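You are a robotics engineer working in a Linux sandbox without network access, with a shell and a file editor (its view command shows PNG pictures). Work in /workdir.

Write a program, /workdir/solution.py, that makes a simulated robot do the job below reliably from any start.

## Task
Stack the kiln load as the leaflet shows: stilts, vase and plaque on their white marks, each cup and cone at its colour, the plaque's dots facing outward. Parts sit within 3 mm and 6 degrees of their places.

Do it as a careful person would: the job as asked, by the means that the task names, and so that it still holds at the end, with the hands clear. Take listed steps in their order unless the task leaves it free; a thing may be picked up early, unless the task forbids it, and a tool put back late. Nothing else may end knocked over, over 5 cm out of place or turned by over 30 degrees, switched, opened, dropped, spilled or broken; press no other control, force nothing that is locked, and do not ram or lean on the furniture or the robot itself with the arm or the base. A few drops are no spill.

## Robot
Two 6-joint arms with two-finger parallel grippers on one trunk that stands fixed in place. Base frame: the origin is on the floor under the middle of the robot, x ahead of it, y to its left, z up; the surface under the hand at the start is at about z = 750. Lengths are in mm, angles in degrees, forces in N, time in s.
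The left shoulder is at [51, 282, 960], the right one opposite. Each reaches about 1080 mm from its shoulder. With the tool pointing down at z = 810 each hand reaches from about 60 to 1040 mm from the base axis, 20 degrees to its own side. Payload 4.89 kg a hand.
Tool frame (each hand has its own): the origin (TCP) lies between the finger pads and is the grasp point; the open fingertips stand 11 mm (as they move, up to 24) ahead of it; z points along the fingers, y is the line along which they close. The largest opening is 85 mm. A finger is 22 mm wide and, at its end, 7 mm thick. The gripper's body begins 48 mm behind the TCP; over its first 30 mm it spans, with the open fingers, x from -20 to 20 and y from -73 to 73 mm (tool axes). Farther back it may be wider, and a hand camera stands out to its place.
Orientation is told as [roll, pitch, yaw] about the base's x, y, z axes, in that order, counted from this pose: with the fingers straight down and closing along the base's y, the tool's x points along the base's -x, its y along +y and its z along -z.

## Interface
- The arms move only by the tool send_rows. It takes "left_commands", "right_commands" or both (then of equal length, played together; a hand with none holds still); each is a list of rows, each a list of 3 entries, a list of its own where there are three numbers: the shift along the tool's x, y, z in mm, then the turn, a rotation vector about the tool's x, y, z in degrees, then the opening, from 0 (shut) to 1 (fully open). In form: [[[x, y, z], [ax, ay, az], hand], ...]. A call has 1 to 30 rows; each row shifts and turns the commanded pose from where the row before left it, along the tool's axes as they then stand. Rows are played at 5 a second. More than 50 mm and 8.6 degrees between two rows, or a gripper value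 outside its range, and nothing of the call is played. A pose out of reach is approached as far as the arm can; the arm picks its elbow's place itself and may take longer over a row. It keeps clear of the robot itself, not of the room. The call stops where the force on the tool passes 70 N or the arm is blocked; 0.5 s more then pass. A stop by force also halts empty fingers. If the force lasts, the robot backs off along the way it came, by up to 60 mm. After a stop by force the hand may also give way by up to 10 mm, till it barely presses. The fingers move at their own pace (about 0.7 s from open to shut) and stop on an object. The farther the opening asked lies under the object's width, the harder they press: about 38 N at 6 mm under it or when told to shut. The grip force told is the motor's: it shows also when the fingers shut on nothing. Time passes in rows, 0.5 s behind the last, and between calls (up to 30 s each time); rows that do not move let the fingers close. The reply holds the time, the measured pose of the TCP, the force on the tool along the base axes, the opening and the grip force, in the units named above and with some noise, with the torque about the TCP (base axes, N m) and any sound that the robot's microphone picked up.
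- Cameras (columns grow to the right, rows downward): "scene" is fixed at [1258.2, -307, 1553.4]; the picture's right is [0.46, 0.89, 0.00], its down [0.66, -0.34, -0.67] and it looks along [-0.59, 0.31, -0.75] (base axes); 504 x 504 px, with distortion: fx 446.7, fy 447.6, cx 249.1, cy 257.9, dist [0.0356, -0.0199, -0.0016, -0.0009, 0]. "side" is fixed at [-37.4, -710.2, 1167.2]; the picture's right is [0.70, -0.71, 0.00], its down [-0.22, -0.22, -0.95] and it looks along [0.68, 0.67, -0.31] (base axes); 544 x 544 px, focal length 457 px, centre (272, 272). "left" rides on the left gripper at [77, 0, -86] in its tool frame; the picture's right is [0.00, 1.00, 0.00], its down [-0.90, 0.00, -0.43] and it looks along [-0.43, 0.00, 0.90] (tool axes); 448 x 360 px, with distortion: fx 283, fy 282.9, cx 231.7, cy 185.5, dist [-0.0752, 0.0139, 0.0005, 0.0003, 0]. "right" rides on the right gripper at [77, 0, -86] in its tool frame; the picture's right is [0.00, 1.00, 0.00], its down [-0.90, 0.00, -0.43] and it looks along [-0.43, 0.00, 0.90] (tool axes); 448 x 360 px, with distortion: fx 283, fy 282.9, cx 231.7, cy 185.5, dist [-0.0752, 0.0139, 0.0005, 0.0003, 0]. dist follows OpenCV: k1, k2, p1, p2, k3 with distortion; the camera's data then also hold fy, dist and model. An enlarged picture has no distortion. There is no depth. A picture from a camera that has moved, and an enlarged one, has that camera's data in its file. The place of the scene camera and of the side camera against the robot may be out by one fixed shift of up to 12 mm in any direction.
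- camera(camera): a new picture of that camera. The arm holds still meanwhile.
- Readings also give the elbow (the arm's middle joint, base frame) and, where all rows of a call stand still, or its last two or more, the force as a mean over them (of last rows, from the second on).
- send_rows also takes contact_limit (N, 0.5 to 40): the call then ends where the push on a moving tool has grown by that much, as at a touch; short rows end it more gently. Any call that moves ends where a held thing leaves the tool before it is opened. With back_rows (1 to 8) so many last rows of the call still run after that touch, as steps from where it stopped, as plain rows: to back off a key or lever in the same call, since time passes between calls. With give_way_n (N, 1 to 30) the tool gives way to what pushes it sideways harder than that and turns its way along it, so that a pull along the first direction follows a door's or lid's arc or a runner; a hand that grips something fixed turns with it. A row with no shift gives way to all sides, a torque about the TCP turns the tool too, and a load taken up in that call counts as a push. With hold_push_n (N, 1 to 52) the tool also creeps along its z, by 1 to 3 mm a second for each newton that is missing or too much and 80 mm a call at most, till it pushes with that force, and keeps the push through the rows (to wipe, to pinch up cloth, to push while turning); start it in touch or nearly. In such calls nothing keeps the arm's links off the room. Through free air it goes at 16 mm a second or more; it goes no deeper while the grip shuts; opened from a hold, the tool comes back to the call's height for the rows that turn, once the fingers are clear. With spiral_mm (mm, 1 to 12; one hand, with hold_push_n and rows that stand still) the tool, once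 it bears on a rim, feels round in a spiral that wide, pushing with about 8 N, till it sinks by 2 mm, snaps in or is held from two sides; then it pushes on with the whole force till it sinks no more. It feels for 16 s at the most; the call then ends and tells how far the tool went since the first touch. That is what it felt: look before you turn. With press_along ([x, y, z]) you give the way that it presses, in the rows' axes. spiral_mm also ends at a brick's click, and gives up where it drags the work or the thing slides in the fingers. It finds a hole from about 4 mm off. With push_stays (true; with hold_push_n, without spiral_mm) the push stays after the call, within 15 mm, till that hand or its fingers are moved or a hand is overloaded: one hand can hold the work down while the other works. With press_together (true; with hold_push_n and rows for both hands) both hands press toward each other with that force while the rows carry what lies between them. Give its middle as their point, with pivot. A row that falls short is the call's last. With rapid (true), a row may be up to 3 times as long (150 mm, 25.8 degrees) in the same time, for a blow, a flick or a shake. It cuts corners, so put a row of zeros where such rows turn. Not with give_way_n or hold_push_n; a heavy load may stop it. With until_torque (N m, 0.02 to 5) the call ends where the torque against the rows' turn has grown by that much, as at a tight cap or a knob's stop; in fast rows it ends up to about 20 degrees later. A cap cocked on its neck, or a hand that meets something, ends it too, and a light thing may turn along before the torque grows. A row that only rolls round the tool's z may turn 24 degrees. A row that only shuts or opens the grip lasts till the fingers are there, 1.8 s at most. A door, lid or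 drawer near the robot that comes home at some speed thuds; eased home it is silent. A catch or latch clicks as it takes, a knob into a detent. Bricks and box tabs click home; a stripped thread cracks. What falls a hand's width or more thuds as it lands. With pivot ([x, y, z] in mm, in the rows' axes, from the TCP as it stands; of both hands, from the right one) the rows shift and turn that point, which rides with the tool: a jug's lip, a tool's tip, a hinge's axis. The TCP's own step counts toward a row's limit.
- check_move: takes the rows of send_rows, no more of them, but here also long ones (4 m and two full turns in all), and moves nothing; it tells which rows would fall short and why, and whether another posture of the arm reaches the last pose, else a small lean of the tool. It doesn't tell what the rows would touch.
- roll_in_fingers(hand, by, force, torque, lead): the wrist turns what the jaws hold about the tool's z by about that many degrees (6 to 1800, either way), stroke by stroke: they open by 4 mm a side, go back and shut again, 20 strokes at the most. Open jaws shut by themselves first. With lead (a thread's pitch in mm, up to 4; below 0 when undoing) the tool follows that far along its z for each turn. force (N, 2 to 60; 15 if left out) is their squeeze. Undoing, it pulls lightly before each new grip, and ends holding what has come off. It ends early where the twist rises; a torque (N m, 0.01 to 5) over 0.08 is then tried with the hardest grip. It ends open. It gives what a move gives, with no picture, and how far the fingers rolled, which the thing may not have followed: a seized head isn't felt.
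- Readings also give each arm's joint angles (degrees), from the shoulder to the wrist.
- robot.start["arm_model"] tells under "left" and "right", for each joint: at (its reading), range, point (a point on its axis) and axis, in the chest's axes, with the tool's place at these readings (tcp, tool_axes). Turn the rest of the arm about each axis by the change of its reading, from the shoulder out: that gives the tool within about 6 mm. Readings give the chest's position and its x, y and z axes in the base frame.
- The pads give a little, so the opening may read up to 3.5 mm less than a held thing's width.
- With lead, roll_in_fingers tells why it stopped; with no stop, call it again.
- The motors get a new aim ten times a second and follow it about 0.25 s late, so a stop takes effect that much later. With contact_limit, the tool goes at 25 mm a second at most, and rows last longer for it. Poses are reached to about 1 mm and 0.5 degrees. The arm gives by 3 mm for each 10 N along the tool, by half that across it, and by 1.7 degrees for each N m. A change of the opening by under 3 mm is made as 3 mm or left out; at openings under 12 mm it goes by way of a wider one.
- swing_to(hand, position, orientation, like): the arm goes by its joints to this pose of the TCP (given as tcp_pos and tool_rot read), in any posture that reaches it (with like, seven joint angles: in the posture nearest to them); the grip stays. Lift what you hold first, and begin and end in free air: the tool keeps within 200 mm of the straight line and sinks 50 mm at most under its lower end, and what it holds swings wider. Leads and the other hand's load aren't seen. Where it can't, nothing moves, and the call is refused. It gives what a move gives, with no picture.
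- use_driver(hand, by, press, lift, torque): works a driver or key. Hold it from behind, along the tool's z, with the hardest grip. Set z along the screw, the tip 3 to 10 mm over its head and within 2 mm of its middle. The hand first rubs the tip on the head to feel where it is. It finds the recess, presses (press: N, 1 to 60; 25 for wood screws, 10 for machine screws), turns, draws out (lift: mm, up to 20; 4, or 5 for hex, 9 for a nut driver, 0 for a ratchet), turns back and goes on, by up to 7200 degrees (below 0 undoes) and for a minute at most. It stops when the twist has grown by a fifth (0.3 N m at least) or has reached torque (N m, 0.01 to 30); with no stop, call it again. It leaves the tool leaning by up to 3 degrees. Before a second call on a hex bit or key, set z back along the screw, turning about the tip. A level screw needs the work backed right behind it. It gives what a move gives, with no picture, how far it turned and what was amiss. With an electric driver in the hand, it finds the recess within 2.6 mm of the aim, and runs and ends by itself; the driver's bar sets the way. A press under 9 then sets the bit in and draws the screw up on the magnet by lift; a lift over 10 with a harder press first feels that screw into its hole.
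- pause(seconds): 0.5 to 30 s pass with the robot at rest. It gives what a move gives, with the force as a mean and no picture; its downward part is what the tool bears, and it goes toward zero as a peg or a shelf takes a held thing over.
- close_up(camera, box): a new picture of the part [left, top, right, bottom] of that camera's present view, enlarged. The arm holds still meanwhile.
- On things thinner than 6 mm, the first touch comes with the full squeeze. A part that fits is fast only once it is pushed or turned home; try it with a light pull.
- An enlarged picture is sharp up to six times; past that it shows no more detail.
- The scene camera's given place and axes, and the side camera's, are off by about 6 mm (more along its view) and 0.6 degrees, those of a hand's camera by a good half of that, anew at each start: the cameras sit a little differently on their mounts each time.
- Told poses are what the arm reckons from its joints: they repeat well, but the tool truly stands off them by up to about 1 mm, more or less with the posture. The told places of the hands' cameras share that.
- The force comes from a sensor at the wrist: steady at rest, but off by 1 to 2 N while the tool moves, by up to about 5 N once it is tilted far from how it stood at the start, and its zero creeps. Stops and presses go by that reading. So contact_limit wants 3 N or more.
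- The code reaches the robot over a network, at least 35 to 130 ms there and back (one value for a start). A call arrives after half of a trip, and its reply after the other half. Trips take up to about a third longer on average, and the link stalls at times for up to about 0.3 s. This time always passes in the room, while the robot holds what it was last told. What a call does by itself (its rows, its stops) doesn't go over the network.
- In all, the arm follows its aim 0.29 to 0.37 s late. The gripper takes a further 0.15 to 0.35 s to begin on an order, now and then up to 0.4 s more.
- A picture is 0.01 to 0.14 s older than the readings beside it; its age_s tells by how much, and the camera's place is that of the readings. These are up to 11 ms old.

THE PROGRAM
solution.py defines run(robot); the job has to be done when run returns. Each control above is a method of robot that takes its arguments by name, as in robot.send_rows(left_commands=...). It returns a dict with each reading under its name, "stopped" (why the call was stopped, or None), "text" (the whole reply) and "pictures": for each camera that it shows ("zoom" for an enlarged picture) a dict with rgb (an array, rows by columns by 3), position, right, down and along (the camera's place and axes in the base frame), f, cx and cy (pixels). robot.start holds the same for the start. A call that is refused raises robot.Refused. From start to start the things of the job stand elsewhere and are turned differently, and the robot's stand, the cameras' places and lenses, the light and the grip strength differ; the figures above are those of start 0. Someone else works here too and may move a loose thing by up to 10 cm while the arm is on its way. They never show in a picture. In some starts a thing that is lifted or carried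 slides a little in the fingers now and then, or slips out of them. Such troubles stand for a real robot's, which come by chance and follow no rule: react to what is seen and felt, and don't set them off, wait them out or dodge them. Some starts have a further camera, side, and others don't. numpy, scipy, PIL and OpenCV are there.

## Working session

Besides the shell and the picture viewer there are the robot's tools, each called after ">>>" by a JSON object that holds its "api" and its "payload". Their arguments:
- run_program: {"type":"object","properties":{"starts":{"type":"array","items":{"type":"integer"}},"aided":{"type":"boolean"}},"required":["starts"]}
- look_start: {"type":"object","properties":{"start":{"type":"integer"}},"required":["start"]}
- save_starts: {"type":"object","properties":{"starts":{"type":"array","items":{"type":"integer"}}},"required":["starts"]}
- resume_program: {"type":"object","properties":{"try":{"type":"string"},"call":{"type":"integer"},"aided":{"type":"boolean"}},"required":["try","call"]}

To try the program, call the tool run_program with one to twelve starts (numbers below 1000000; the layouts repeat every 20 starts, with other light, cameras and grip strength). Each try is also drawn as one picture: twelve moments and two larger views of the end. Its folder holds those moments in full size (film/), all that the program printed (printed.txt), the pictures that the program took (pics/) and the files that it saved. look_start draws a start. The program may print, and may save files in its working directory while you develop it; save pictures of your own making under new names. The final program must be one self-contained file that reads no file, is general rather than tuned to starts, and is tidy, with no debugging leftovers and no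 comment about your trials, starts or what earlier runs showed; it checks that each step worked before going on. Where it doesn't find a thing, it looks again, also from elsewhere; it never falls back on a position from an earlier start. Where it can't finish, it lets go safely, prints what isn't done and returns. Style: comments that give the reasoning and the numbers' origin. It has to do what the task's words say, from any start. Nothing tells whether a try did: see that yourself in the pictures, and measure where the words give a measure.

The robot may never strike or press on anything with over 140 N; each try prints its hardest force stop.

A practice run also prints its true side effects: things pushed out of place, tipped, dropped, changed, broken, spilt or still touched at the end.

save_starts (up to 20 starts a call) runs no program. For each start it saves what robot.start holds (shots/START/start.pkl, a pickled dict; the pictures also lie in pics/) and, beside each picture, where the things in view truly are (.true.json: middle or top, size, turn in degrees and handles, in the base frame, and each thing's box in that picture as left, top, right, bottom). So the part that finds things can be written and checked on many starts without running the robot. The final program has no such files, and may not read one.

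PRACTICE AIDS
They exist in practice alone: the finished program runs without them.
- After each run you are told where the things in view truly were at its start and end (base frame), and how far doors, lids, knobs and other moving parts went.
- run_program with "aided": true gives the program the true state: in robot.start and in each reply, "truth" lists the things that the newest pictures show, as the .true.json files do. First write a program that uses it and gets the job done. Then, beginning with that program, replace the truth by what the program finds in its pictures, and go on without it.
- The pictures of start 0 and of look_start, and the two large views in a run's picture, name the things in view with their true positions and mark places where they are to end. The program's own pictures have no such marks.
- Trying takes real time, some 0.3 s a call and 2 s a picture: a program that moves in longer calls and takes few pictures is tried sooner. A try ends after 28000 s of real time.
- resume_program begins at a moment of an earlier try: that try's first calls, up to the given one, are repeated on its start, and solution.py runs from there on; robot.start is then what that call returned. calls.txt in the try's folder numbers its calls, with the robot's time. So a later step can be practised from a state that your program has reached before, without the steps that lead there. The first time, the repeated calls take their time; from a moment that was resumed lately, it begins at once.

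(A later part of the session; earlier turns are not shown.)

```bash
cd /workdir && cat src/40_search.py src/50_arm.py
```

```text
# ---------------------------------------------------------------------------------------
# Finding things anywhere on the table
# ---------------------------------------------------------------------------------------

CELL = 2.0                                    # of the maps; a wide view resolves 1.6 mm
MAP_X = np.arange(200.0, 1120.0, CELL)        # all of the table that the hands can reach
MAP_Y = np.arange(-700.0, 760.0, CELL)


def log_chroma(rgb):
    red, green, blue = cv2.split(np.log(cv2.GaussianBlur(rgb, (0, 0), 0.8) + 4))
    return red - green, green - blue


def commonest_chroma(views):
    """The wood's colour as one camera renders it: the commonest colour in wide views."""
    a, b = (np.concatenate(c).ravel() for c in zip(*(log_chroma(view.rgb) for view in views)))
    counts, a_bins, b_bins = np.histogram2d(a, b, 100, ((-0.3, 0.7), (-0.2, 0.8)),
                                            weights=np.concatenate([v.rgb for v in views])[..., 1].ravel())
    i, j = np.unravel_index(cv2.GaussianBlur(counts, (0, 0), 2).argmax(), counts.shape)
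    near = (abs(a - a_bins[i]) < 0.05) & (abs(b - b_bins[j]) < 0.08)
    return np.median(a[near]), np.median(b[near])


def tints(view):
    """Each pixel's colour against the wood's, which cancels the light and the camera's cast.

    The first value runs from blue through grey and wood to yellow, the second from green to red.
    """
    a, b = (c - wood for c, wood in zip(log_chroma(view.rgb), view.camera.wood))
    return cv2.merge([0.47 * a + 0.88 * b, 0.88 * a - 0.47 * b])


# What the parts' colours read as; cream and grey lie between (-0.1, 0) and (-0.28, 0).
TINTS = {"terracotta": (0.27, 0.3), "pink": (-0.06, 0.25), "green": (0, -0.26),
         "yellow": (0.5, -0.23), "blue": (-0.48, -0.08)}


def read_colours(view, marks, colours):
    """Which of the marks, each given by points on it, has which of the colours."""
    seen = [np.median(sample(tints(view), view.project(mark)[None])[0], axis=0) for mark in marks]
    return min(itertools.permutations(colours),
               key=lambda order: np.sum((np.array([TINTS[c] for c in order]) - seen) ** 2))


def colour_maps(view):
    """How much each pixel looks like each colour, from 0 to 1; borders lie between the TINTS."""
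    warm, rosy = cv2.split(tints(view))

    def ramp(value, none, full):
        return np.clip((value - none) / (full - none), 0, 1).astype(np.float32)

    neutral = ramp(abs(rosy), 0.1, 0.05)
    return {"terracotta": ramp(rosy, 0.1, 0.2) * ramp(warm - 0.4 * rosy, -0.06, 0.02),
            "pink": ramp(rosy, 0.05, 0.14) * ramp(warm - 0.4 * rosy, 0.02, -0.06),
            "green": ramp(rosy, -0.07, -0.16) * ramp(warm + rosy, 0.1, 0) * ramp(warm, -0.3, -0.2),
            "yellow": ramp(rosy, -0.05, -0.13) * ramp(warm + rosy, -0.02, 0.08),
            "blue": ramp(warm + rosy, -0.33, -0.45) * ramp(warm - rosy, -0.15, -0.25),
            "pale": ramp(warm, -0.03, -0.11) * ramp(warm, -0.42, -0.34) * neutral,
            "wood": ramp(warm, -0.13, -0.09) * neutral}


def hand_mask(view):
    """1 where the picture shows the room, 0 where it shows the fingers."""
    mask = np.ones(view.size[::-1], np.float32)
    for loop in view.outline(view.hand, view.tool):
        cv2.fillConvexPoly(mask, np.int32(view.project(moved(view.tool, loop))), 0)
    return cv2.erode(mask, np.ones((9, 9), np.uint8))


def from_above(view, image, z):
    """An image of a view, laid out on the map as if all that it shows lay at height z."""
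    corners = np.float32([[0, 0], [1, 0], [1, 1], [0, 1]]) * 50
    foot = view.pose[:2, 3] + 100 * view.pose[:2, 2]
    cells = (foot + corners - (MAP_X[0], MAP_Y[0])) / CELL
    pixels = view.project(np.c_[foot + corners, np.full(4, z)])
    to_pixels = cv2.getPerspectiveTransform(np.float32(cells), np.float32(pixels))
    return cv2.warpPerspective(image, to_pixels, (len(MAP_X), len(MAP_Y)),
                               flags=cv2.INTER_LINEAR | cv2.WARP_INVERSE_MAP)


def find_flat(views, shape, z, taken=(), near=None):
    """The pose at which a flat thing's lines, with its foot at z, best match the views.

    Edges are kept as directions with the angle doubled, so that light and dark don't matter.
    """
    field, cover = 0, 0
    for view in views:
        flat = from_above(view, view.channels, z + shape.lines[0][0, 2])
        seen = cv2.erode(from_above(view, hand_mask(view), z + shape.lines[0][0, 2]),
                         np.ones((5, 5), np.uint8))
        gx, gy = (cv2.Sobel(flat, -1, *order) / 8 for order in ((1, 0), (0, 1)))
        doubled = np.dstack([(gx * gx - gy * gy).sum(axis=2), (2 * gx * gy).sum(axis=2)])
        field = field + doubled * (seen / ((gx * gx + gy * gy).sum(axis=2) + 4.0 ** 2))[..., None]
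        cover = cover + seen
    field = cv2.GaussianBlur(field / np.maximum(cover, 1)[..., None], (0, 0), 1.2)
    points, directions = (np.vstack(a) for a in zip(*(dotted(l, CELL) for l in shape.lines)))
    half = int(shape.radius / CELL) + 2
    field = cv2.copyMakeBorder(field, *[half] * 4, cv2.BORDER_CONSTANT)
    free = np.ones(cover.shape, np.float32)
    for at in taken:
        cv2.circle(free, np.int32((at[:2, 3] - (MAP_X[0], MAP_Y[0])) / CELL), int(70 / CELL), 0, -1)
    # Near a given point, only 160 mm to each side are searched.
    rows, columns = (np.flatnonzero(abs(axis - near[k]) < 160) if near is not None
                     else np.arange(len(axis)) for axis, k in ((MAP_Y, 1), (MAP_X, 0)))
    field = field[rows[0]:rows[-1] + 2 * half + 1, columns[0]:columns[-1] + 2 * half + 1]
    free, best = free[np.ix_(rows, columns)], (-1.0, None)
    for yaw in range(0, 360, 4):
        cells = (moved(turn("z", yaw), points)[:, :2] / CELL).round().astype(int) + half
        angle = 2 * np.radians(heading(directions.T) + yaw + 90)
        stencil = np.zeros((2 * half + 1, 2 * half + 1, 2), np.float32)
        stencil[cells[:, 1], cells[:, 0]] = np.c_[np.cos(angle), np.sin(angle)] / len(points)
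        _, score, _, (i, j) = cv2.minMaxLoc(cv2.matchTemplate(field, stencil, cv2.TM_CCORR) * free)
        if score > best[0]:
            best = score, shift(MAP_X[columns[i]], MAP_Y[rows[j]], z) @ turn("z", yaw)
    return best[::-1]


def facing_most(views, point, count):
    """The views that have a point nearest to their middle."""
    return sorted(views, key=lambda view: abs(view.project(point) / view.size - 0.5).max())[:count]


def fallen_plate(view, shape, point):
    """Guesses at a plate near a point, at any height of the load and on slopes to 30 degrees.

    A sloping plane is a level one to a camera that is turned the other way.
    """
    slopes = [np.eye(4)] + [turn("z", way) @ turn("x", angle) @ turn("z", -way)
                            for angle in (15, 30) for way in range(0, 360, 60)]
    for z, slope in itertools.product(TABLE + np.arange(0, 201, 20), slopes):
        frame = shift(*point[:2], z) @ slope @ shift(-point[0], -point[1], -z)
        turned = copy.copy(view)
        turned.told = inverse(frame) @ view.told
        at, score = find_flat([turned], shape, z, near=point)
        yield score, frame @ at


def room_limits(views, slab):
    """Where the bare wood ends: at the leaflets ahead (x) and at the wall on the left (y)."""
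    seen = sum(from_above(view, hand_mask(view), TABLE) for view in views)
    wood = sum(from_above(view, colour_maps(view)["wood"] * hand_mask(view), TABLE)
               for view in views) / np.maximum(seen, 0.5)
    x, y = slab[:2, 3]
    ahead = wood[abs(MAP_Y - y) < 350].mean(axis=0)
    left = wood[:, abs(MAP_X - x + 100) < 200].mean(axis=1)
    return (np.r_[MAP_X[(MAP_X > x) & (ahead < 0.35)], MAP_X[-1]][0],
            np.r_[MAP_Y[(MAP_Y > y) & (left < 0.35)], MAP_Y[-1]][0])


class Survey:
    """Wide views in which to look for parts by their colour and outline."""

    def __init__(self, views):
        self.views = views
        self.colours = [colour_maps(view) for view in views]
        self.clear = [hand_mask(view) for view in views]
        for clear in self.clear:
            clear[[0, -1]] = clear[:, [0, -1]] = 0

    def explain(self, colour, points):
        """Take no more notice of a colour within the outline of these points."""
        for view, colours in zip(self.views, self.colours):
            outline = np.int32(cv2.convexHull(np.float32(view.project(points))))
            cv2.fillConvexPoly(colours[colour], outline, 0)

    def likeness(self, colour, shape, at, offsets):
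        """For each offset of a pose: the colour just inside the silhouette less that outside."""
        total, count = 0, 0
        middle = moved(at, shape.middle)
        for view, colours, clear in zip(self.views, self.colours, self.clear):
            if abs(view.project(middle) / view.size - 0.5).max() > 0.5:
                continue
            shifts = view.project(middle + offsets) - view.project(middle)
            scale = view.scale(middle)
            outline = cv2.convexHull(np.float32(view.project(moved(at, shape.points))))[:, 0]
            rim, along = dotted(outline, 4 * scale)
            outward = along[:, ::-1] * (1, -1) * scale
            inside, outside = (shifts[:, None] + rim + mm * outward for mm in (-2.5, 3.5))
            valid = sample(clear, outside) * sample(clear, inside)
            contrast = sample(colours[colour], inside) - sample(colours[colour], outside)
            total, count = total + (valid * contrast).mean(axis=1), count + valid.mean(axis=1)
        # A thing that shows only in part earns only that part of its score.
        return np.zeros(len(offsets)) + total / np.maximum(count, 0.9)

    def mouth_first(self, colour, at):
        """Whether a cup at this pose has its colour under its foot, and none in its mouth."""
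        votes = 0
        for (view, colours), (z, sign) in itertools.product(zip(self.views, self.colours),
                                                            ((0, -1), (CUP.height, 1))):
            disc = moved(at, circle(12, z))
            ray = view.pose[:3, 3] - disc.mean(axis=0)
            facing = max(0, sign * ray @ at[:3, 2] / np.linalg.norm(ray))
            votes += sign * facing * (0.5 - sample(colours[colour], view.project(disc)[None]).mean())
        debug(f"   mouth {votes:.2f}")
        return votes > 0

    def spots(self, colour, z):
        """Places at a height where all views that see them show this colour, the best first."""
        seen = sum(from_above(view, clear, z) for view, clear in zip(self.views, self.clear))
        share = sum(from_above(view, colours[colour] * clear, z)
                    for view, colours, clear in zip(self.views, self.colours, self.clear))
        share = cv2.GaussianBlur(share / np.maximum(seen, 0.5), (0, 0), 3)
        # Walls and leaflets are pale too, but run on for longer than a part does.
        share -= np.max([cv2.morphologyEx(share, cv2.MORPH_OPEN, np.ones(size, np.uint8))
                         for size in ((55, 1), (1, 55))], axis=0)
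        peaks = (share > 0.12) & (share >= cv2.dilate(share, np.ones((13, 13), np.uint8)))
        cells = sorted(zip(*np.nonzero(peaks)), key=lambda cell: -share[cell])
        return [np.array([MAP_X[i], MAP_Y[j]]) for j, i in cells]

    def guesses(self, colour, shape, attitudes, foot, reach, rises=(0,)):
        """For each attitude, the (likeness, pose) that is best near a point; the best first."""
        steps = np.arange(-reach, reach + 1, 3.0)
        offsets = np.array(list(itertools.product(steps, steps, rises)))
        found = []
        for attitude in attitudes:
            at = shift(*foot) @ resting(shape, attitude)
            scores = self.likeness(colour, shape, at, offsets)
            found.append((scores.max(), shift(*offsets[scores.argmax()]) @ at))
        return sorted(found, key=lambda guess: -guess[0])

    def confirm(self, colour, shape, at, others):
        """A pose bettered by the four views that face it most, and a score for it up to 1."""
        middle = moved(at, shape.middle)
        views = facing_most(self.views, middle, 4)
        swivel = 0 if shape in (*ROUND, STILT) and lean(at) < 5 else 15
        likeness = self.likeness(colour, shape, at, np.zeros((1, 3)))[0]
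        if likeness < 0.2:
            return at, 0.0
        at, quality = fit(views, shape, at, (4, 4, 0, 0, 0, swivel), others)
        return at, (likeness + quality) / 2


def all_around(shape, rests, tilts=(np.eye(4),)):
    """Rests and tilts of them at every heading that looks different, 15 degrees apart."""
    for rest, tilt in itertools.product(rests, tilts):
        same = {PLAQUE: 180, CONE: 120}.get(shape, 15) if abs((tilt @ rest)[2, 2]) > 0.99 else 360
        for yaw in range(0, same, 15):
            yield turn("z", yaw) @ tilt @ rest

# ---------------------------------------------------------------------------------------
# An arm with its hand and camera
# ---------------------------------------------------------------------------------------

OPEN = 85.0
REST = 430.0, 380.0, 1110.0             # where the left hand waits; the right one opposite
DOWN = np.diag([-1.0, 1.0, -1.0, 1.0])  # the tool's axes with the fingers straight down


def hand_pose(position, yaw=0.0, pitch=0.0):
    """A tool pose; a pitch below 0 points the fingers away from the camera's side."""
    return shift(*position) @ turn("z", yaw) @ turn("y", pitch) @ DOWN


class Arm:
    def __init__(self, robot, side):
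        self.robot, self.side = robot, side
        self.sign = 1 if side == "left" else -1
        self.base = np.add(robot.start["chest position"], robot.start["arm_model"][side]["point"][0])
        self.offset = np.eye(4)                # from this arm's reckoning to the common one
        self.bias = np.zeros(3)                # from its readings to its camera's reckoning
        self.read(robot.start)
        self.aim, self.grip = self.tool, OPEN  # what was last asked for
        self.lens = robot.start["pictures"][side]
        self.told_mount = inverse(self.tool) @ camera_pose(self.lens)
        self.mount = np.eye(4)                 # the camera's true place against the told one
        self.failures = []                     # tool poses at which a step went wrong
        self.wood = None                       # the table's colour in this camera

    def read(self, reply):
        angles = Rotation.from_euler("xyz", reply[f"{self.side}_tool_rot"], degrees=True)
        self.reading = pose(angles.as_matrix(), reply[f"{self.side}_tcp_pos"]) @ DOWN
        self.tool = self.offset @ shift(*self.bias) @ self.reading
        self.opening = reply[f"{self.side}_opening"]
        self.force = np.array(reply[f"{self.side}_ft_force"])

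    def align(self, views):
        """Part what lies between readings and camera into the mount and a fixed shift.

        The shift, of about 1 mm, keeps its direction in the room while the hand turns.
        """
        rows = [np.c_[view.reading[:3, :3], np.eye(3)] for view in views]
        gaps = [(view.told - view.reading)[:3, 3] for view in views]
        solution = np.linalg.lstsq(np.vstack(rows + [0.2 * np.eye(6)[3:]]),
                                   np.concatenate(gaps + [np.zeros(3)]), rcond=None)[0]
        self.told_mount[:3, 3], self.bias = solution[:3], solution[3:]
        debug(f"   aligned {solution.round(1)}")

    def posture(self, tool):
        """For a tool pose: the arm's bearing, the stretch of its two long links, the roll
        of its last joint and the places of the wrist's three joints.

        From the arm model: the wrist lies 242 mm behind the TCP, 134 mm inward of the arm's
        plane and 100 mm on from the forearm's end.
        """
        wrist = tool[:3, 3] - 242 * tool[:3, 2] - self.base
        bearing = np.radians(heading(wrist)) + self.sign * np.arcsin(
            134 / max(np.hypot(*wrist[:2]), 134))
        across = np.array([-np.sin(bearing), np.cos(bearing), 0])
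        out = np.cross(tool[:3, 2], across)
        out /= np.linalg.norm(out) + 1e-9
        end = wrist - 100 * out + 134 * self.sign * across
        roll = heading(out @ tool[:3, :2] * -1)
        joints = self.base + np.array([wrist, wrist - 100 * out, end])
        return np.degrees(bearing), np.linalg.norm(end), roll, joints

    def reaches(self, tool):
        """Whether the arm can take a pose without coming near the rest of the robot."""
        _, stretch, roll, joints = self.posture(tool)
        x, y, z = np.vstack([joints, tool[:3, 3]]).T
        # The other arm waits along a line from its shoulder to REST; each is 200 mm wide.
        beside_arm = np.hypot(np.maximum(x - REST[0], 0), self.sign * y + REST[1]) < 230
        # Low down and within 250 mm of the trunk, the wrist comes up against that.
        beside_trunk = (x < 250) & (z < 1000)
        # The links are 817 mm long together and fold to 150; the roll ends at 175 degrees.
        return 170 < stretch < 805 and abs(roll) < 168 and not (beside_arm | beside_trunk).any()

    def within_reach(self, tool):
        """The pose drawn in toward the shoulder until the arm's links span it."""
        inward = (self.base - tool[:3, 3])[:2]
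        while self.posture(tool)[1] > 810:
            tool = shift(*5 * inward / np.linalg.norm(inward)) @ tool
        return tool

    def route(self, start, end, step):
        """Poses from start to end, eased, and turning the way that the last joint can."""
        def parts(tool):
            attitude = Rotation.from_matrix((tool @ DOWN)[:3, :3])
            bearing = self.posture(tool)[0]
            yaw = bearing + wrap(2 * heading(attitude.as_quat()[[3, 2]]) - bearing)
            tilt = Rotation.from_euler("z", -yaw, degrees=True) * attitude
            return np.r_[tool[:3, 3], tilt.as_rotvec(degrees=True), yaw]

        first, change = parts(start), parts(end) - parts(start)
        # A row may take 50 mm and 8.6 degrees.
        rows = max(np.linalg.norm(change[:3]) / step, np.linalg.norm(change[3:]) / 8.2)
        speeds = np.ones(max(1, int(np.ceil(rows))))
        if rows > 0.3 and step > 10:
            speeds = np.r_[0.3, 0.7, np.ones(max(0, int(np.ceil(rows)) - 2)), 0.7, 0.3]
        values = first + np.outer(np.cumsum(speeds) / speeds.sum(), change)
        return [shift(*v[:3]) @ turn("z", v[6]) @ twist(np.r_[0, 0, 0, v[3:6]]) @ DOWN
                for v in values]

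    def play(self, poses, **options):
        """Send the tool through these poses; return why it stopped early, or None."""
        for first in range(0, len(poses), 30):
            rows = []
            for target in poses[first:first + 30]:
                step = untwist(inverse(self.aim) @ target).tolist()
                rows.append([step[:3], step[3:], self.grip / OPEN])
                self.aim = target
            try:
                reply = self.robot.send_rows(**{f"{self.side}_commands": rows}, **options)
            except self.robot.Refused as refusal:
                self.aim = self.tool
                raise Trouble(f"a move was refused: {refusal}") from refusal
            self.read(reply)
            if reply["stopped"]:
                self.aim = self.tool
                return reply["stopped"]
        return None

    def move(self, *targets, step=48.0):
        """Go through free air by straight legs."""
        poses = [self.aim]
        for target in targets:
            if not np.allclose(poses[-1], target, atol=1e-3):
                poses += self.route(poses[-1], target, step)
        stopped = self.play(poses[1:] + poses[-1:])
        if stopped:
            raise Trouble(f"the {self.side} arm was stopped: {stopped}")
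        # Rows are relative, so the reckoned aim drifts; the readings scatter by 0.3 mm.
        miss = untwist(inverse(self.aim) @ self.tool)
        self.aim = self.aim @ twist(miss / 2)
        if np.linalg.norm(miss) > 8:
            debug("NOTE fell short", miss, self.tool[:3, 3])
            self.aim = self.tool
            self.fail(f"the {self.side} arm fell short of a pose")

    def fail(self, why):
        """Give up a step, and shun the present pose from now on."""
        self.failures.append(self.tool)
        raise Trouble(why)

    def feel(self, target, step, force):
        """Go slowly toward a pose; say whether something was touched on the way."""
        return bool(self.play(self.route(self.aim, target, step), contact_limit=force))

        self.grip = float(np.clip(opening, 0, OPEN))
        self.play([self.aim])

    def facing(self, point, height, yaw=0.0, pitch=0.0):
        """The tool pose at a height that has a point in the middle of the picture."""
        camera = hand_pose((0, 0, height), yaw, pitch) @ self.told_mount
        hit = camera[:3, 3] + camera[:3, 2] * (point[2] - camera[2, 3]) / camera[2, 2]
        return hand_pose((*(point - hit)[:2], height), yaw, pitch)

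    def look(self, points=None):
        """A view of all that the camera sees, or an enlarged one of these points."""
        size = np.array(self.lens["rgb"].shape[1::-1])
        low, span = np.zeros(2), size
        if points is not None:
            local = moved(inverse(self.tool @ self.told_mount @ self.mount), points)
            pixels = np.clip(self.lens["f"] * local[:, :2] / local[:, 2:]
                             + (self.lens["cx"], self.lens["cy"]), 0, size)
            # Pictures are sharp up to six times.
            span = size * np.clip((np.ptp(pixels, axis=0) / size).max(), 1 / 6, 1)
            low = np.clip((pixels.min(axis=0) + pixels.max(axis=0) - span) / 2, 0, size - span)
        reply = self.robot.close_up(camera=self.side, box=np.r_[low, low + span].astype(int).tolist())
        view = View(reply["pictures"]["zoom"], self, self.opening)
        # Rows are relative: counting from the pose seen takes out what the arm fell short by.
        self.tool = self.aim = view.tool
        return view
```

```bash
cd /workdir && cat src/60_plan.py; cat tmp/v.py tmp/s.py tmp/dev.py; python3 tmp/sum.py 024 130 | tail -n +220
```

```text
# ---------------------------------------------------------------------------------------
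# Where the hand has room, and how a part can be held
# ---------------------------------------------------------------------------------------

class Obstacles:
    """Bodies as upright prisms: the hand only ever comes down on things from above."""

    def __init__(self, bodies):
        rows = []
        for shape, at in bodies:
            for piece in shape.pieces:
                points = moved(at, piece)
                centre, radius = cv2.minEnclosingCircle(np.float32(points[:, :2]))
                middle, size, angle = cv2.minAreaRect(np.float32(points[:, :2]))
                outline = ((*centre, 0, 0, 0, radius) if np.pi * radius ** 2 < np.prod(size)
                           else (*middle, np.radians(angle), size[0] / 2, size[1] / 2, 0))
                rows.append((*outline, points[:, 2].max()))
        self.x, self.y, self.angle, self.long, self.wide, self.radius, self.top = np.array(rows).T

    def beside(self, points):
        """The level distance of each point from each prism."""
        dx, dy = points[:, :1] - self.x, points[:, 1:2] - self.y
        along = abs(dx * np.cos(self.angle) + dy * np.sin(self.angle)) - self.long
        across = abs(dy * np.cos(self.angle) - dx * np.sin(self.angle)) - self.wide
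        inside = np.minimum(np.maximum(along, across), 0)
        return np.hypot(np.maximum(along, 0), np.maximum(across, 0)) + inside - self.radius

    def gap(self, points):
        """The least level distance between these points and whatever reaches up to them."""
        if points[:, 2].min() < TABLE:
            return 0.0
        return np.where(points[:, 2:] < self.top, self.beside(points), 1000).min()

    def rise(self, points, margin):
        """How far the points have to rise to pass over all that is within a margin of them."""
        return np.where(self.beside(points) < margin, self.top - points[:, 2:], -1000).max()


@functools.cache
def skin(shape, spacing):
    """Points on a shape's edges, near enough for no part of the kit to fit between them."""
    points = []
    for piece in shape.pieces:
        for a, b in piece[ConvexHull(piece).simplices[:, [0, 1, 1, 2, 2, 0]].reshape(-1, 2)]:
            points.append(np.linspace(a, b, 2 + int(np.linalg.norm(b - a) / spacing)))
    points = np.vstack(points)
    return points[np.unique((points / spacing).round(), axis=0, return_index=True)[1]]


def hand_points(tool, opening):
    """The hand's surface, set lower by a safe margin: 2 mm at the tips, 10 at the body."""
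    local = np.vstack([skin(fingers(round(opening)), 6), skin(HAND_BODY, 12)])
    points = moved(tool, local)
    points[:, 2] -= np.clip((tip_reach(opening) - local[:, 2]) / 6, 2, 10)
    return points


def effort(arm, tool, opening, obstacles, lift):
    """How awkward a tool pose is: 0 when easy, infinite when it or the way up won't do."""
    slant = 180 - lean(tool)
    # The fingers have to close nearly level, from no more than 65 degrees off the vertical.
    if abs(tool[2, 1]) > 0.55 or slant > 65:
        return np.inf
    if not (arm.reaches(tool) and arm.reaches(shift(z=lift) @ tool)):
        return np.inf
    _, stretch, roll, joints = arm.posture(tool)
    # The wrist's joints are housings of about 60 mm radius.
    gap = min(obstacles.gap(hand_points(tool, opening)), obstacles.gap(joints - (0, 0, 65)) - 70)
    if gap < 2:
        return np.inf
    failures = sum(np.linalg.norm(untwist(inverse(other) @ tool)) < 30 for other in arm.failures)
    return (max(0, 16 - gap) ** 2 / 10 + max(0, stretch - 740) / 12 + abs(roll) / 90
            + slant / 8 + 20 * abs(tool[2, 1]) + 8 * failures)


# For each shape: its width between the pads, how low on it the fingertips go (and how high,
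# when it is upside down), how much wider the fingers come in, how far they rise to be clear
# of it, the headings of the grip, and the turn after which it looks the same.
# A cone is gripped by a face and the opposite edge, above what goes into the socket.
# A plate is gripped by the web between its finger holes, with the tips just through them.
Handling = collections.namedtuple("Handling", "width low high spare lift headings period")
ANY = range(0, 360, 15)
HANDLING = {STILT: Handling(48, 3.5, 14.5, 16, 45, ANY, 120),
            CUP: Handling(50, 14, 33, 16, 58, ANY, 15),
            VASE: Handling(40, 6, 33, 16, 70, ANY, 15),
            TALL_PROP: Handling(28, TALL - 29, None, 16, 70, ANY, 15),
            SHORT_PROP: Handling(28, SHORT - 29, None, 16, 70, ANY, 15),
            PLAQUE: Handling(30, 3.5, 12.5, 14, 45, (0, 180), 360),
            CONE: Handling(14, 13.5, None, 16, 65, range(0, 360, 60), 120),
            SHELF: Handling(24, -1, None, 19, 45, (90, 270), 360),
            COVER: Handling(24, -1, None, 19, 45, (90, 270), 360)}
Grasp = collections.namedtuple("Grasp", "tool width opening penalty grounded", defaults=[False])


def pinch(point, yaw, pitch, depth, width):
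    """The tool pose that has a point in the middle of the pads, so far up from their tips."""
    return hand_pose(point, yaw, pitch) @ shift(z=depth - tip_reach(width))


@functools.cache
def grasps(shape):
    """The ways to hold a shape, as tool poses in its own frame."""
    width, low, high, spare, _, headings, _ = HANDLING[shape]
    if shape in PLATES:
        # The shallower grip is for a plate flat on the table, the leaning one for a far one.
        return [Grasp(pinch((0, FINGER_HOLES[0][1], tips), yaw, pitch, 0, width),
                      width, width + spare, penalty)
                for yaw in headings
                for tips, pitch, penalty in ((low, 0, 0), (2.5, 0, 5), (1, 8, 15), (1, -8, 15))]
    found = []
    for yaw, pitch, depth in itertools.product(headings, range(-170, 181, 10), (10, 5)):
        # Halfway between a cone's face and its edge is 2.3 mm from its axis.
        x, y, _ = moved(turn("z", yaw + 180 * (yaw % 120 > 0)), (0, 2.3 * (shape is CONE), 0))
        # The pads' foremost corner comes just to `low`, or to `high`.
        corner = depth * abs(np.cos(np.radians(pitch))) + 11 * abs(np.sin(np.radians(pitch)))
        if abs(pitch) <= 90 or high:
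            point = x, y, low + corner if abs(pitch) <= 90 else high - corner
            found.append(Grasp(pinch(point, yaw, pitch, depth, width), width, width + spare, 10 - depth))
        if shape is PLAQUE and depth == 10:  # on its side it is taken by top and bottom
            tool = shift(z=8) @ turn("z", yaw) @ turn("x", 90) @ pinch((0, 0, 3), 0, pitch, depth, 16)
            found.append(Grasp(tool, 16, 16 + spare, 5))
    if shape is CONE:
        # A cone that lies squirts out of a grip on its sloping faces. But 12 mm from its tip,
        # where it is 10.5 wide, its edges are off the table: a grounded pad's corner gets under.
        for slant, sign in itertools.product((45, 35, 55), (1, -1)):
            point = 0, 11 * np.sin(np.radians(slant)) - 2.2, 41.5 - 11 * np.cos(np.radians(slant))
            found.append(Grasp(pinch(point, 90 * sign, sign * (90 - slant), 0, 16), 10.5, 26,
                               abs(slant - 45) / 10, grounded=True))
    # Where there is little room the fingers come in narrower.
    return found + [grasp._replace(opening=grasp.width + 8, penalty=grasp.penalty + 12)
                    for grasp in found]
# usage: v.py run n1 n2 ... : draws the last fit of each logged view
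from dev import *
V,c=loadlog(sys.argv[1]); ims=[]
sc=float(__import__('os').environ.get('S',1.3))
for n in map(int,sys.argv[2:]):
    v=[v for v in V if v.e['n']==n][0]
    fs=v.e['fits']; b=[];o=[]
    if fs:
        f=max(fs,key=lambda f:f['q']) if len({f['shape'] for f in fs})==1 else fs[-1]
        b=[(globals()[f['shape']],f['at'])]; o=[(globals()[s],a) for s,a in f['others'] if s]
        print(n,v.tag,f['shape'],show(f['at']),round(f['q'],2),'tool',v.tool[:3,3])
    im=draw(v,b,sc,others=o); cv2.putText(im,str(n),(5,20),0,0.7,(0,0,255),2); ims.append(im)
pack(ims,'/workdir/tmp/o.png')
# usage: s.py run n... : raw views
from dev import *
V,c=loadlog(sys.argv[1]); ims=[]
for n in map(int,sys.argv[2:]):
    v=min(V,key=lambda v:abs(v.e['n']-n)); im=np.uint8(v.rgb[:,:,::-1]).copy(); cv2.putText(im,f"{v.e['n']} {v.tag}",(5,20),0,0.6,(0,0,255),2); ims.append(im)
pack(ims,'/workdir/tmp/o.png')
import sys,glob,re,time,pickle; sys.path.insert(0,'/workdir/tmp')
from io0 import load, pack, plane
from truth import truth
for _f in sorted(glob.glob('/workdir/src/[0-9]*.py')): exec(compile(open(_f).read(),_f,'exec'))
debug=print
np.set_printoptions(precision=2,suppress=True,linewidth=160)
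class Cam:
    def __init__(s): s.mount=np.eye(4); s.wood=(0.14,0.3); s.offset=np.eye(4); s.told_mount=NOM; s.reading=None
_s=pickle.load(open('/workdir/shots/0/start.pkl','rb'))
NOM=np.array([[0,-0.9031,-0.4294,77],[1,0,0,0],[0,-0.4294,0.9031,-86],[0,0,0,1.]])
def mkview(f,cam,opening=85):
    p=load(f)
    if 'dist' in p:
        K=np.array([[p['f'],0,p['cx']],[0,p['fy'],p['cy']],[0,0,1]]); K2=K.copy(); K2[1,1]=p['f']
        p['rgb']=cv2.undistort(p['rgb'],K,p['dist'],None,K2)
    return View(p,cam,opening)
def survey(s,run='006'):
    cams={'left':Cam(),'right':Cam()}; V=[]
    for f in sorted(glob.glob(f'/workdir/runs/{run}_start{s}/pics/*t.png')):
        if '/000_' in f: continue
        V.append(mkview(f,cams['left' if 'left' in f else 'right']))
    for c in cams.values(): c.wood=commonest_chroma([v for v in V if v.camera is c])
    return V
def draw(view,bodies,scale=1,hand=False,others=()):
    im=cv2.resize(np.uint8(view.rgb[:,:,::-1]),None,fx=scale,fy=scale,interpolation=cv2.INTER_CUBIC)
    for shape,at in bodies:
        e=Edges(view,shape,at,others,1)
        if not len(e.points): continue
        off,w=e.nearest(1.5)
        for p,o,ww in zip(e.pixels,off,w):
            cv2.circle(im,np.int32(((p+0.5)*scale-0.5)*16),14,(0,255,0) if ww>0.4 and abs(o)<1.5 else (0,0,255),-1,cv2.LINE_AA,4)
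    if hand:
        for l in view.outline(view.hand,view.tool):
            cv2.polylines(im,[np.int32(view.project(moved(view.tool,l))*scale)],True,(255,255,0),1)
    return im
def show(at): return f"({at[0,3]:.2f},{at[1,3]:.2f},{at[2,3]:.2f}|{heading(at[:3,0]):.1f} lean {lean(at):.1f})"
def loadlog(d):
    cams={'left':Cam(),'right':Cam()}; V=[]
    for e in pickle.load(open(f'/workdir/runs/{d}/log.pkl','rb')):
        t=e['told']; p=dict(rgb=e['rgb'],f=e['f'],cx=e['c'][0],cy=e['c'][1],right=t[:3,0],down=t[:3,1],along=t[:3,2],position=t[:3,3])
        v=View(p,cams[e['side']],e['opening']); v.tag=e['tag']; v.side=e['side']; v.e=e; V.append(v)
        for k in ('mount','offset','told_mount','wood'):
            if k in e: setattr(cams[e['side']],k,e[k])
    return V,cams
   tall prop | [812 1590] TROUBLE Looking again, because the tall prop does not go down onto its seat.
   tall prop | [852 1660] NOTE studied tall prop q=0.37 like 0.15 middle [1027.1 -424.6 808.9] lean 163
   tall prop | [859 1681] NOTE studied tall prop q=0.76 like 0.71 middle [640.5 141. 817.3] lean 0
   tall prop | [865 1696] gripped q=0.50 opening 27.2 force [ 1.8 0.6 -0.6] moved [-0. 0.3 0. 0. 0. 0. ]
   tall prop | [871 1706] down touched True off [ 1.1 0.2 23.9 -0. 0.1 0.3] force [1.8 0.6 0.3]
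   tall prop | [876 1710] down touched True off [-0.5 0.1 23.8 0.1 0.1 -0.2] force [1.3 0.4 0.1]
   tall prop | [881 1714] down touched True off [ 0.4 -0.4 23.9 0.1 -0. -0.2] force [ 1.4 1.1 -0.3]
   tall prop | [886 1719] down touched True off [-0.3 0.5 23.8 0.1 0. 0.4] force [1.8 0.9 0. ]
   tall prop | [891 1723] down touched True off [ 0.6 -0.4 23.9 0.1 0.3 -0.1] force [2. 0.7 0.1]
   tall prop | [896 1727] down touched True off [ 0.2 0.2 23.8 -0.3 -0.1 -0.1] force [ 2.1 0.9 -0.2]
   tall prop | [897 1728] TROUBLE Looking again, because the tall prop does not go down onto its seat.
   tall prop | [938 1804] NOTE studied tall prop q=0.43 like 0.36 middle [1035.3 415.6 762.4] lean 89
   tall prop | [945 1827] NOTE studied tall prop q=0.35 like 0.25 middle [1021.2 -129.1 775.3] lean 95
   tall prop | [951 1843] NOTE studied tall prop q=0.77 like 0.67 middle [640. -59.7 817.1] lean 0
   tall prop | [964 1873] down touched True off [-1.2 -1.1 23.5 -0.1 0.2 0.2] force [1.4 0.3 0.1]
   tall prop | [969 1878] down touched True off [ 0.7 -0.2 23.4 0.1 -0.4 0.1] force [ 1.6 0.7 -0.1]
   tall prop | [974 1882] down touched True off [-0.3 0. 23.5 -0.2 0.2 0.1] force [ 1.3 0.8 -0.4]
   tall prop | [979 1886] down touched True off [ 0.2 0.3 23.5 0.1 0.2 -0.2] force [ 1.6 1.2 -0.2]
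   tall prop | [984 1890] down touched True off [ 0.6 -0. 23.6 -0. -0.3 0.3] force [ 1.1 1. -0.3]
   tall prop | [989 1894] down touched True off [-0.8 -0.6 23.6 0.1 0.2 -0.3] force [ 1.5 1. -0.3]
   tall prop | [990 1896] TROUBLE Looking again, because the tall prop does not go down onto its seat.
   tall prop | [1030 1968] NOTE studied tall prop q=0.48 like 0.00 middle [1047.3 -238. 839.2] lean 12
   tall prop | [1037 1990] NOTE studied tall prop q=0.76 like 0.71 middle [640. 140.2 817.3] lean 0
   tall prop | [1043 2004] gripped q=0.47 opening 28.0 force [ 2. 1.2 -0.2] moved [ 0.2 -0.4 0. 0. 0. 0. ]
   tall prop | [1044 2006] REPLY send_rows stopped in row 5 (left hand): the held thing left the tool; the commanded pose is now the measured one
   tall prop | [1044 2006] TROUBLE Looking again, because the left arm was stopped: stopped in row 5 (left hand): the held thing left the tool; t
   tall prop | [1083 2077] NOTE studied tall prop q=0.87 like 0.76 middle [627.8 81.5 764.3] lean 91
   tall prop | [1089 2092] NOTE sets aside tall prop to [640. -60. 750.] lean 0
   tall prop | [1122 2147] NOTE sets aside tall prop to [640. -60. 750.] lean 0
   pink cone | [1248 2372] NOTE DROP pink cone at row 20 of 24 [755.5 -2.5 998.4]
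   pink cone | [1250 2379] TROUBLE Looking again, because dropped on purpose.
```

```bash
cd /workdir/tmp && awk -F'[][ ]' '$2>=190 && $2<=260' ../runs/024_start13/log.txt | cut -c1-170 | head -50; python3 s.py 024_start13 222 224 226 229 231 233
```

```text
[192 371]    gripped q=0.70 opening 27.5 force [ 0.1 -0.3  0.8] moved [-0.  -0.6  0.   0.   0.   0. ]
[192 371] NOTE DROP tall prop at row 10 of 14 [702.1   0.5 949.1]
[193 375]       TRUE tall kiln prop [744.0, 25.0, 775.0] yaw -24.0 tilt 111
[193 375]       TRUE unfired blue cup [650.0, -40.0, 811.0] yaw 75.0 tilt 0
[194 377] TROUBLE Looking again, because dropped on purpose.
[220 415]       confirm tall prop 0.67
[220 415]       confirm tall prop 0.72
[220 415]       confirm short prop 0.88
[220 415]       confirm short prop 0.90
[220 415]       confirm short prop 0.89
[220 415]       confirm yellow cone 0.87
[220 415]       confirm pink cone 0.95
[220 415]       confirm green cone 0.88
[220 415]       confirm vase 0.85
[220 415]       confirm plaque 0.79
[220 415]       confirm shelf 0.89
[220 415]       confirm cover 0.87
[226 428]    inspected pink cup q=0.90 off 0.4 spin 0.0 [ 0.2 -0.3]
[226 428]    inspected blue cup q=0.93 off 3.1 spin 0.0 [-0.5  3.1]
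[226 428]    leads [(0.36, array([730.,  18., 784.])), (0.34, array([748.,  18., 764.])), (0.34, array([739.,  23., 764.])), (0.15, array([692.,  50., 784.]))]
[233 449] NOTE studied tall prop q=0.90 like 0.83 middle [744.6  24.4 774.9] lean 111
[233 449] blue cup
[233 449]    plan right cost 0.7 lean 0 to 0 open 66
[236 463]    measured blue cup q=0.95 moved [-0.2  0.6  0.   0.   0.   0. ]
[240 470]    gripped q=0.88 opening 49.3 force [-0.1 -0.7  0.3] moved [0.2 0.1 0.  0.  0.  0. ]
[241 473]       TRUE unfired blue cup [650.0, -43.0, 857.0] yaw 60.0 tilt 1
[242 473]    in hand q=0.97 rival 0.97 open 49.3 change [ 0.   0.2  0.  -0.6  0.2  0. ]
[244 476]    in hand q=0.97 rival 0.97 open 49.3 change [-0.  0.  0. -0.  0. -0.]
[245 476]    base q=0.92 moved [-0.1  0.   0.   0.   0.  -0. ]
[247 481]    down touched True off [ 0.1  0.3  0.2 -0.1  0.  -0.1] force [-0.2 -0.8  1.7]
[251 486]    measured blue cup q=0.96 moved [-0.2  0.4  0.   0.   0.   0. ]
[251 486]    rests off 0.5 spin 0.0 [0.1 0.5]
[257 498]    inspected pink cup q=0.90 off 0.3 spin 0.0 [ 0.3 -0.1]
[257 498]    inspected blue cup q=0.92 off 0.1 spin 0.0 [ 0.1 -0. ]
[257 498] tall prop
[257 498] TROUBLE Looking again, because no hand has room to take the tall prop.
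```

View /workdir/tmp/o.png

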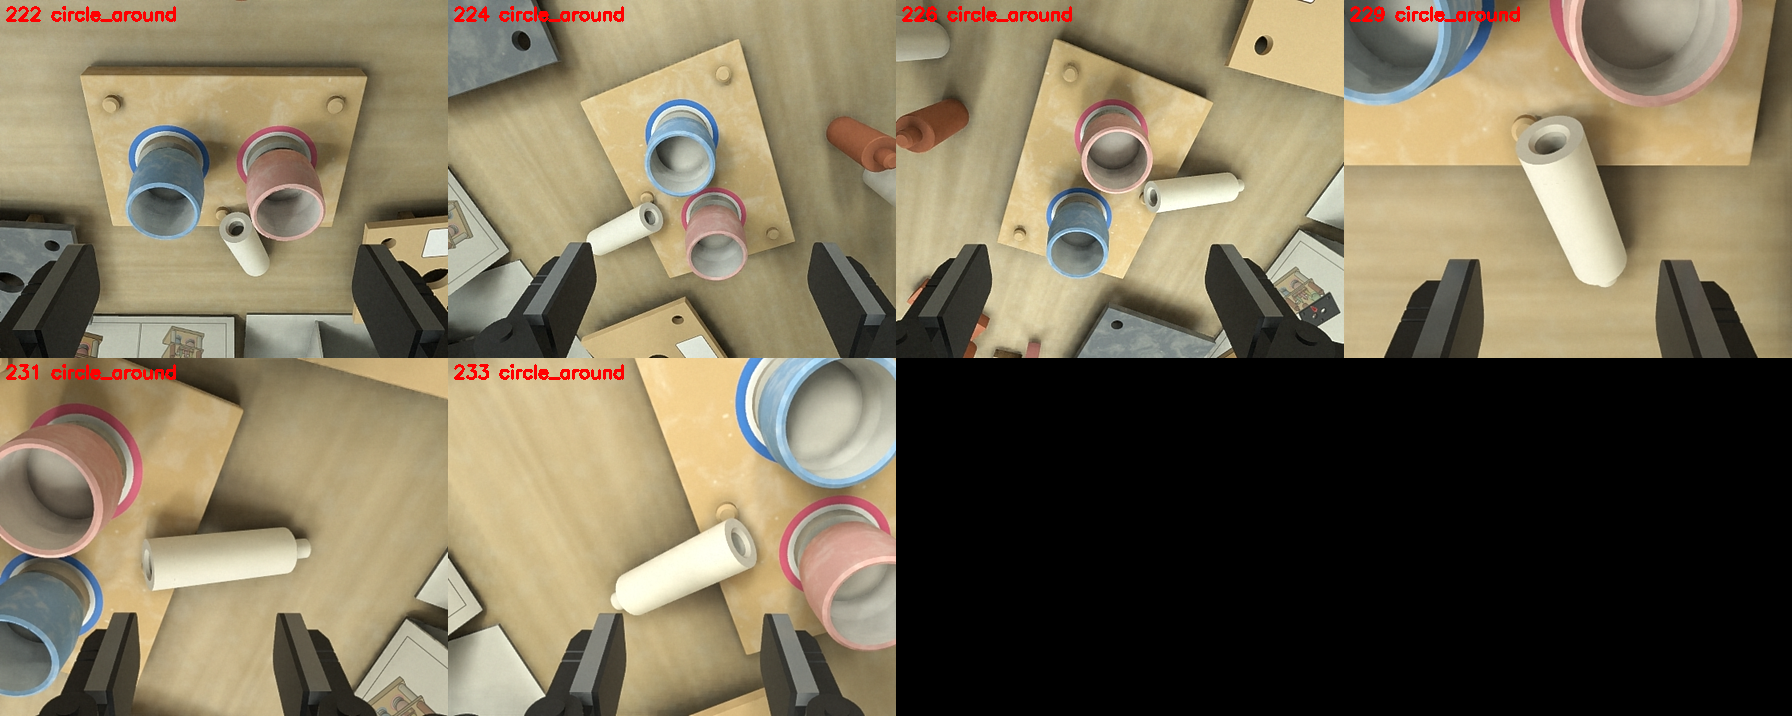

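```bash
cd /workdir/tmp && ls -t *.py | head -30; cat $(ls -t *.py | grep -v x_ | head -1) | head -60; cat /tmp/ed.py
```

```text
x_drop.py
x_dev.py
refit.py
p4.py
x_lying.py
p3.py
p2.py
p1.py
s.py
dev.py
x_read.py
x_cone.py
sum.py
a4.py
a3.py
a2.py
v.py
a1.py
t3.py
t2.py
x_data.py
t8.py
t7.py
t6.py
t5.py
bundle.py
t4.py
x_truth.py
t1.py
col.py
from dev import *
which=sys.argv[1]
def vase(p):
    r0,r1,z1,r2,r3,z3,r4,z4,r5,r6,ro,ri,h=p
    return Shape([lathe([(r0,0),(r1,z1),(r2,12),(r3,z3),(r4,z4),(r5,41)]),lathe([(r6,33),(ro,h)])],[circle(ri,h),circle(ro,h),circle(r0,0)])
def cup(p):
    r0,r1,z1,r2,r3,z3,r4,ro,ri,h=p
    return Shape([lathe([(r0,0),(r1,z1),(r2,13),(r3,z3),(r4,36),(ro,h)])],[circle(ri,h),circle(ro,h),circle(r0,0)])
mk,P={'VASE':(vase,np.array([17,19.5,3.4,20.35,20.8,22,19.1,29,12.1,6.2,14,11.3,53])),'CUP':(cup,np.array([22.8,24.3,3.5,25.4,26.3,23,25.3,24.3,20.8,47.2]))}[which]
S=[]
def light(run):
    cams={'left':Cam(),'right':Cam()}; out=[]
    for e in pickle.load(open(f'/workdir/runs/{run}/log.pkl','rb')):
        f=e['fits'][-1] if e['fits'] else None
        if f and f['shape']==which and e['tag'] in('measure','pick') and f['q']>0.4 and lean(f['at'])<3:
            t=e['told']; p=dict(rgb=e['rgb'],f=e['f'],cx=e['c'][0],cy=e['c'][1],right=t[:3,0],down=t[:3,1],along=t[:3,2],position=t[:3,3])
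            v=View(p,cams[e['side']],e['opening'])
            for k in ('mount','offset','told_mount','wood'): setattr(cams[e['side']],k,e[k])
            out.append([v,f['at'],[(globals()[s],a) for s,a in f['others'] if s]])
    return out
for d in sorted(glob.glob('/workdir/runs/02[23]_start*')): S+=light(d.split('/')[-1])
S=S[::max(1,len(S)//40)]
print(len(S))
P0=P.copy()
for it in range(5):
    sh=mk(P); qs=[]
    for s in S:
        s[1],q=fit([s[0]],sh,s[1],(2,2,0,0,0,0),s[2]); qs.append(q)
    # rate of each edge point against each parameter, by the nearest point of the changed outline
    A=[];b=[];W=[]
    for k,(v,at,oth) in enumerate(S):
        e=Edges(v,sh,at,oth,2); off,w=e.nearest(4 if it<2 else 2.5); J=np.zeros((len(off),len(P)+2*len(S)))
        def dense(sh):
            return np.vstack([v.project(moved(at,dotted(l,0.05)[0])) for l in v.outline(sh,at)+sh.lines])
        from scipy.spatial import cKDTree
        for j in range(len(P)):
            Q=P.copy();Q[j]+=0.15; D=dense(mk(Q)); i=cKDTree(D).query(e.pixels)[1]
            J[:,j]=((D[i]-e.pixels)*e.normals).sum(1)/0.15
        J[:,len(P)+2*k]=e.offsets(shift(1)@at); J[:,len(P)+2*k+1]=e.offsets(shift(0,1)@at)
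        A.append(J*np.sqrt(w)[:,None]); b.append(off*np.sqrt(w))
    A=np.vstack(A);b=np.concatenate(b); R=np.eye(A.shape[1])*4; rb=np.r_[(P0-P)*4,np.zeros(2*len(S))]
    ww=np.ones(len(b))
    for _ in range(6):
        x=np.linalg.lstsq(np.vstack([A*ww[:,None],R]),np.r_[b*ww,rb],rcond=None)[0]; ww=1/np.sqrt(1+((A@x-b)/0.8)**2)
    P=P+np.clip(x[:len(P)],-0.7,0.7); print(np.mean(qs).round(3),np.min(qs).round(2),P)
sh=mk(P); pack([draw(v,[(sh,fit([v],sh,at,(1,1,0,0,0,0),o)[0])],1.2,others=o) for v,at,o in S[:3]],f'/workdir/tmp/o_{which}.png')
s=None;p=None
def load(name):
    global s,p
    if p: open(p,'w').write(s)
    import glob
    p=glob.glob(f'/workdir/src/{name}*')[0] if name else None
    if p: s=open(p).read()
def between(a,b,new):
    global s
    i=s.index(a); j=s.index(b,i) if b else len(s); s=s[:i]+new+s[j:]
def rep(a,b):
    global s
    assert s.count(a)==1,(s.count(a),a)
    s=s.replace(a,b)
```

```bash
cd /workdir/tmp && python3 s.py 024_start19 666 668 670 690 693 769 771 773
```

```text
(no output)
```

View /workdir/tmp/o.png

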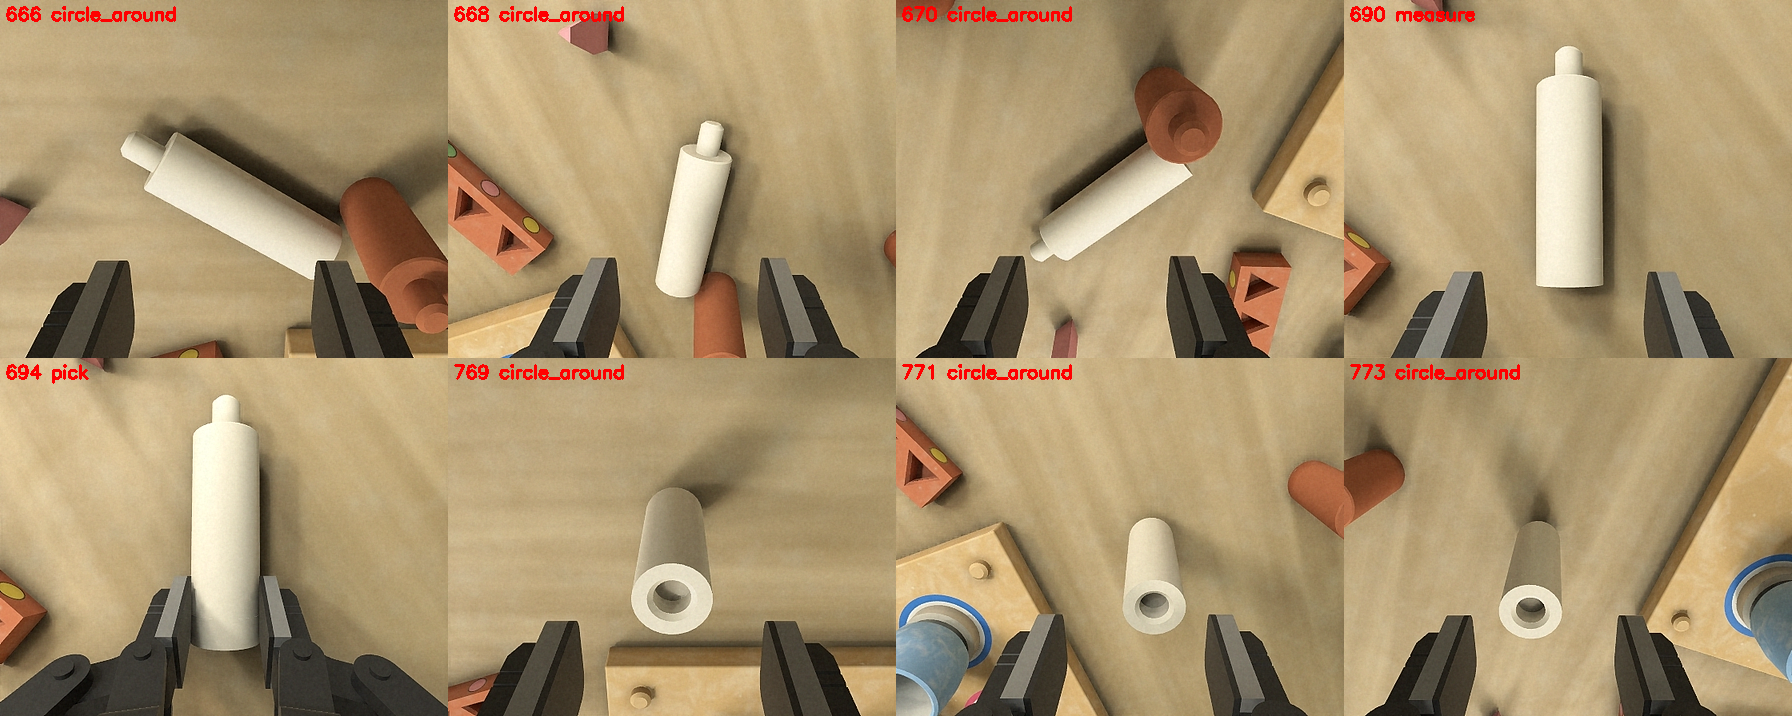

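```bash
cd /workdir/tmp && cat p4.py | head -50; cat p3.py | head -30; cat a4.py | head -40
```

```text
from dev import *
V,c=loadlog('011_start0') if 0 else loadlog('017_start3')
sw=[v for v in V if v.tag=='sweep' and 251<v.e['n']<285]
pt=np.array([914,255,772.]); ims=[]
for v in facing_most(sw,pt,2):
    im=from_above(v,v.rgb,772); i=int((pt[0]-200)/2); j=int((pt[1]+700)/2)
    im=cv2.resize(np.uint8(im[j-60:j+60,i-60:i+60,::-1]),None,fx=6,fy=6,interpolation=cv2.INTER_CUBIC)
    at=shift(914,255,750)@turn('z',-76)
    for P in [moved(at,rectangle(200,140,0))]+[moved(at,p) for p in STAND.pieces]:
        cv2.polylines(im,[np.int32(cv2.convexHull(np.float32((P[:,:2]-pt[:2])*3+363)))],True,(0,0,255),1)
    ims.append(im)
cv2.imwrite('o.png',np.hstack(ims))
from dev import *
V,c=loadlog('017_start1')
cs=[v for v in V if v.tag=='circle_around' and v.e['n']>150]
for i in range(len(cs)-2):
    vs=cs[i:i+3]
    t=[t for t in vs[0].e['truth'] if 'blue' in t['name']][0]
    if abs(vs[2].e['n']-vs[0].e['n'])>4 or any(abs(v.project(np.array(t['centre']))/v.size-0.5).max()>0.2 for v in vs): continue
    a=turn('z',t['yaw'])@turn('x',t['tilt']); g=shift(*t['centre'])@a@shift(*-CUP.middle)
    print(vs[0].e['n'],t['centre'],t['yaw'],t['tilt']); Survey(vs).mouth_first('blue',g)
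V,c=loadlog('017_start3')
sw=[v for v in V if v.tag=='sweep' and 251<v.e['n']<285]
t0=time.time(); pt=np.array([790,20,860.])
G=sorted(fallen_plate(facing_most(sw,pt,1)[0],SHELF,pt),key=lambda g:-g[0]); print(time.time()-t0)
for s,a in G[:6]: print(round(s,2),show(a))
vs=facing_most(sw,pt,4)
at,q=fit(vs,SHELF,[a for s,a in G[:12]],(8,8,14,9,9,4)); print(show(at),q,time.time()-t0)
at,q=fit(vs,SHELF,[at,at@turn('z',180)],(3,3,4,3,3,2)); print(show(at),q,time.time()-t0)
from dev import *
import time
for run,ns in (('011_start3',(127,241,88,198)),('011_start2',(217,231,202)),('011_start0',(243,))):
    V,c=loadlog(run)
    for n in ns:
        v=[v for v in V if v.e['n']==n][0]; f=v.e['fits'][0]; sh=globals()[f['shape']]; g=f['guess']
        fr=v.tool@shift(z=12); sp=0 if sh in ROUND else 2
        t=time.time()
        a,q=fit([v],sh,g,(1.5,1,1.5,.5,1.5,sp),frame=fr); t1=time.time()
        G=[shift(z=-s)@fr@turn('y',r)@inverse(fr)@g for s in range(0,31,6) for r in (0,-8,8,-16,16)]
        b,p=fit([v],sh,G,(3,1,3.5,.5,4.5,sp),frame=fr); t2=time.time()
        ch=lambda a:untwist(inverse(fr)@a@inverse(g)@fr).round(1)
        print(n,f['shape'],ch(a),round(q,2),'|',ch(b),round(p,2),round(t1-t,2),round(t2-t1,2))
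```

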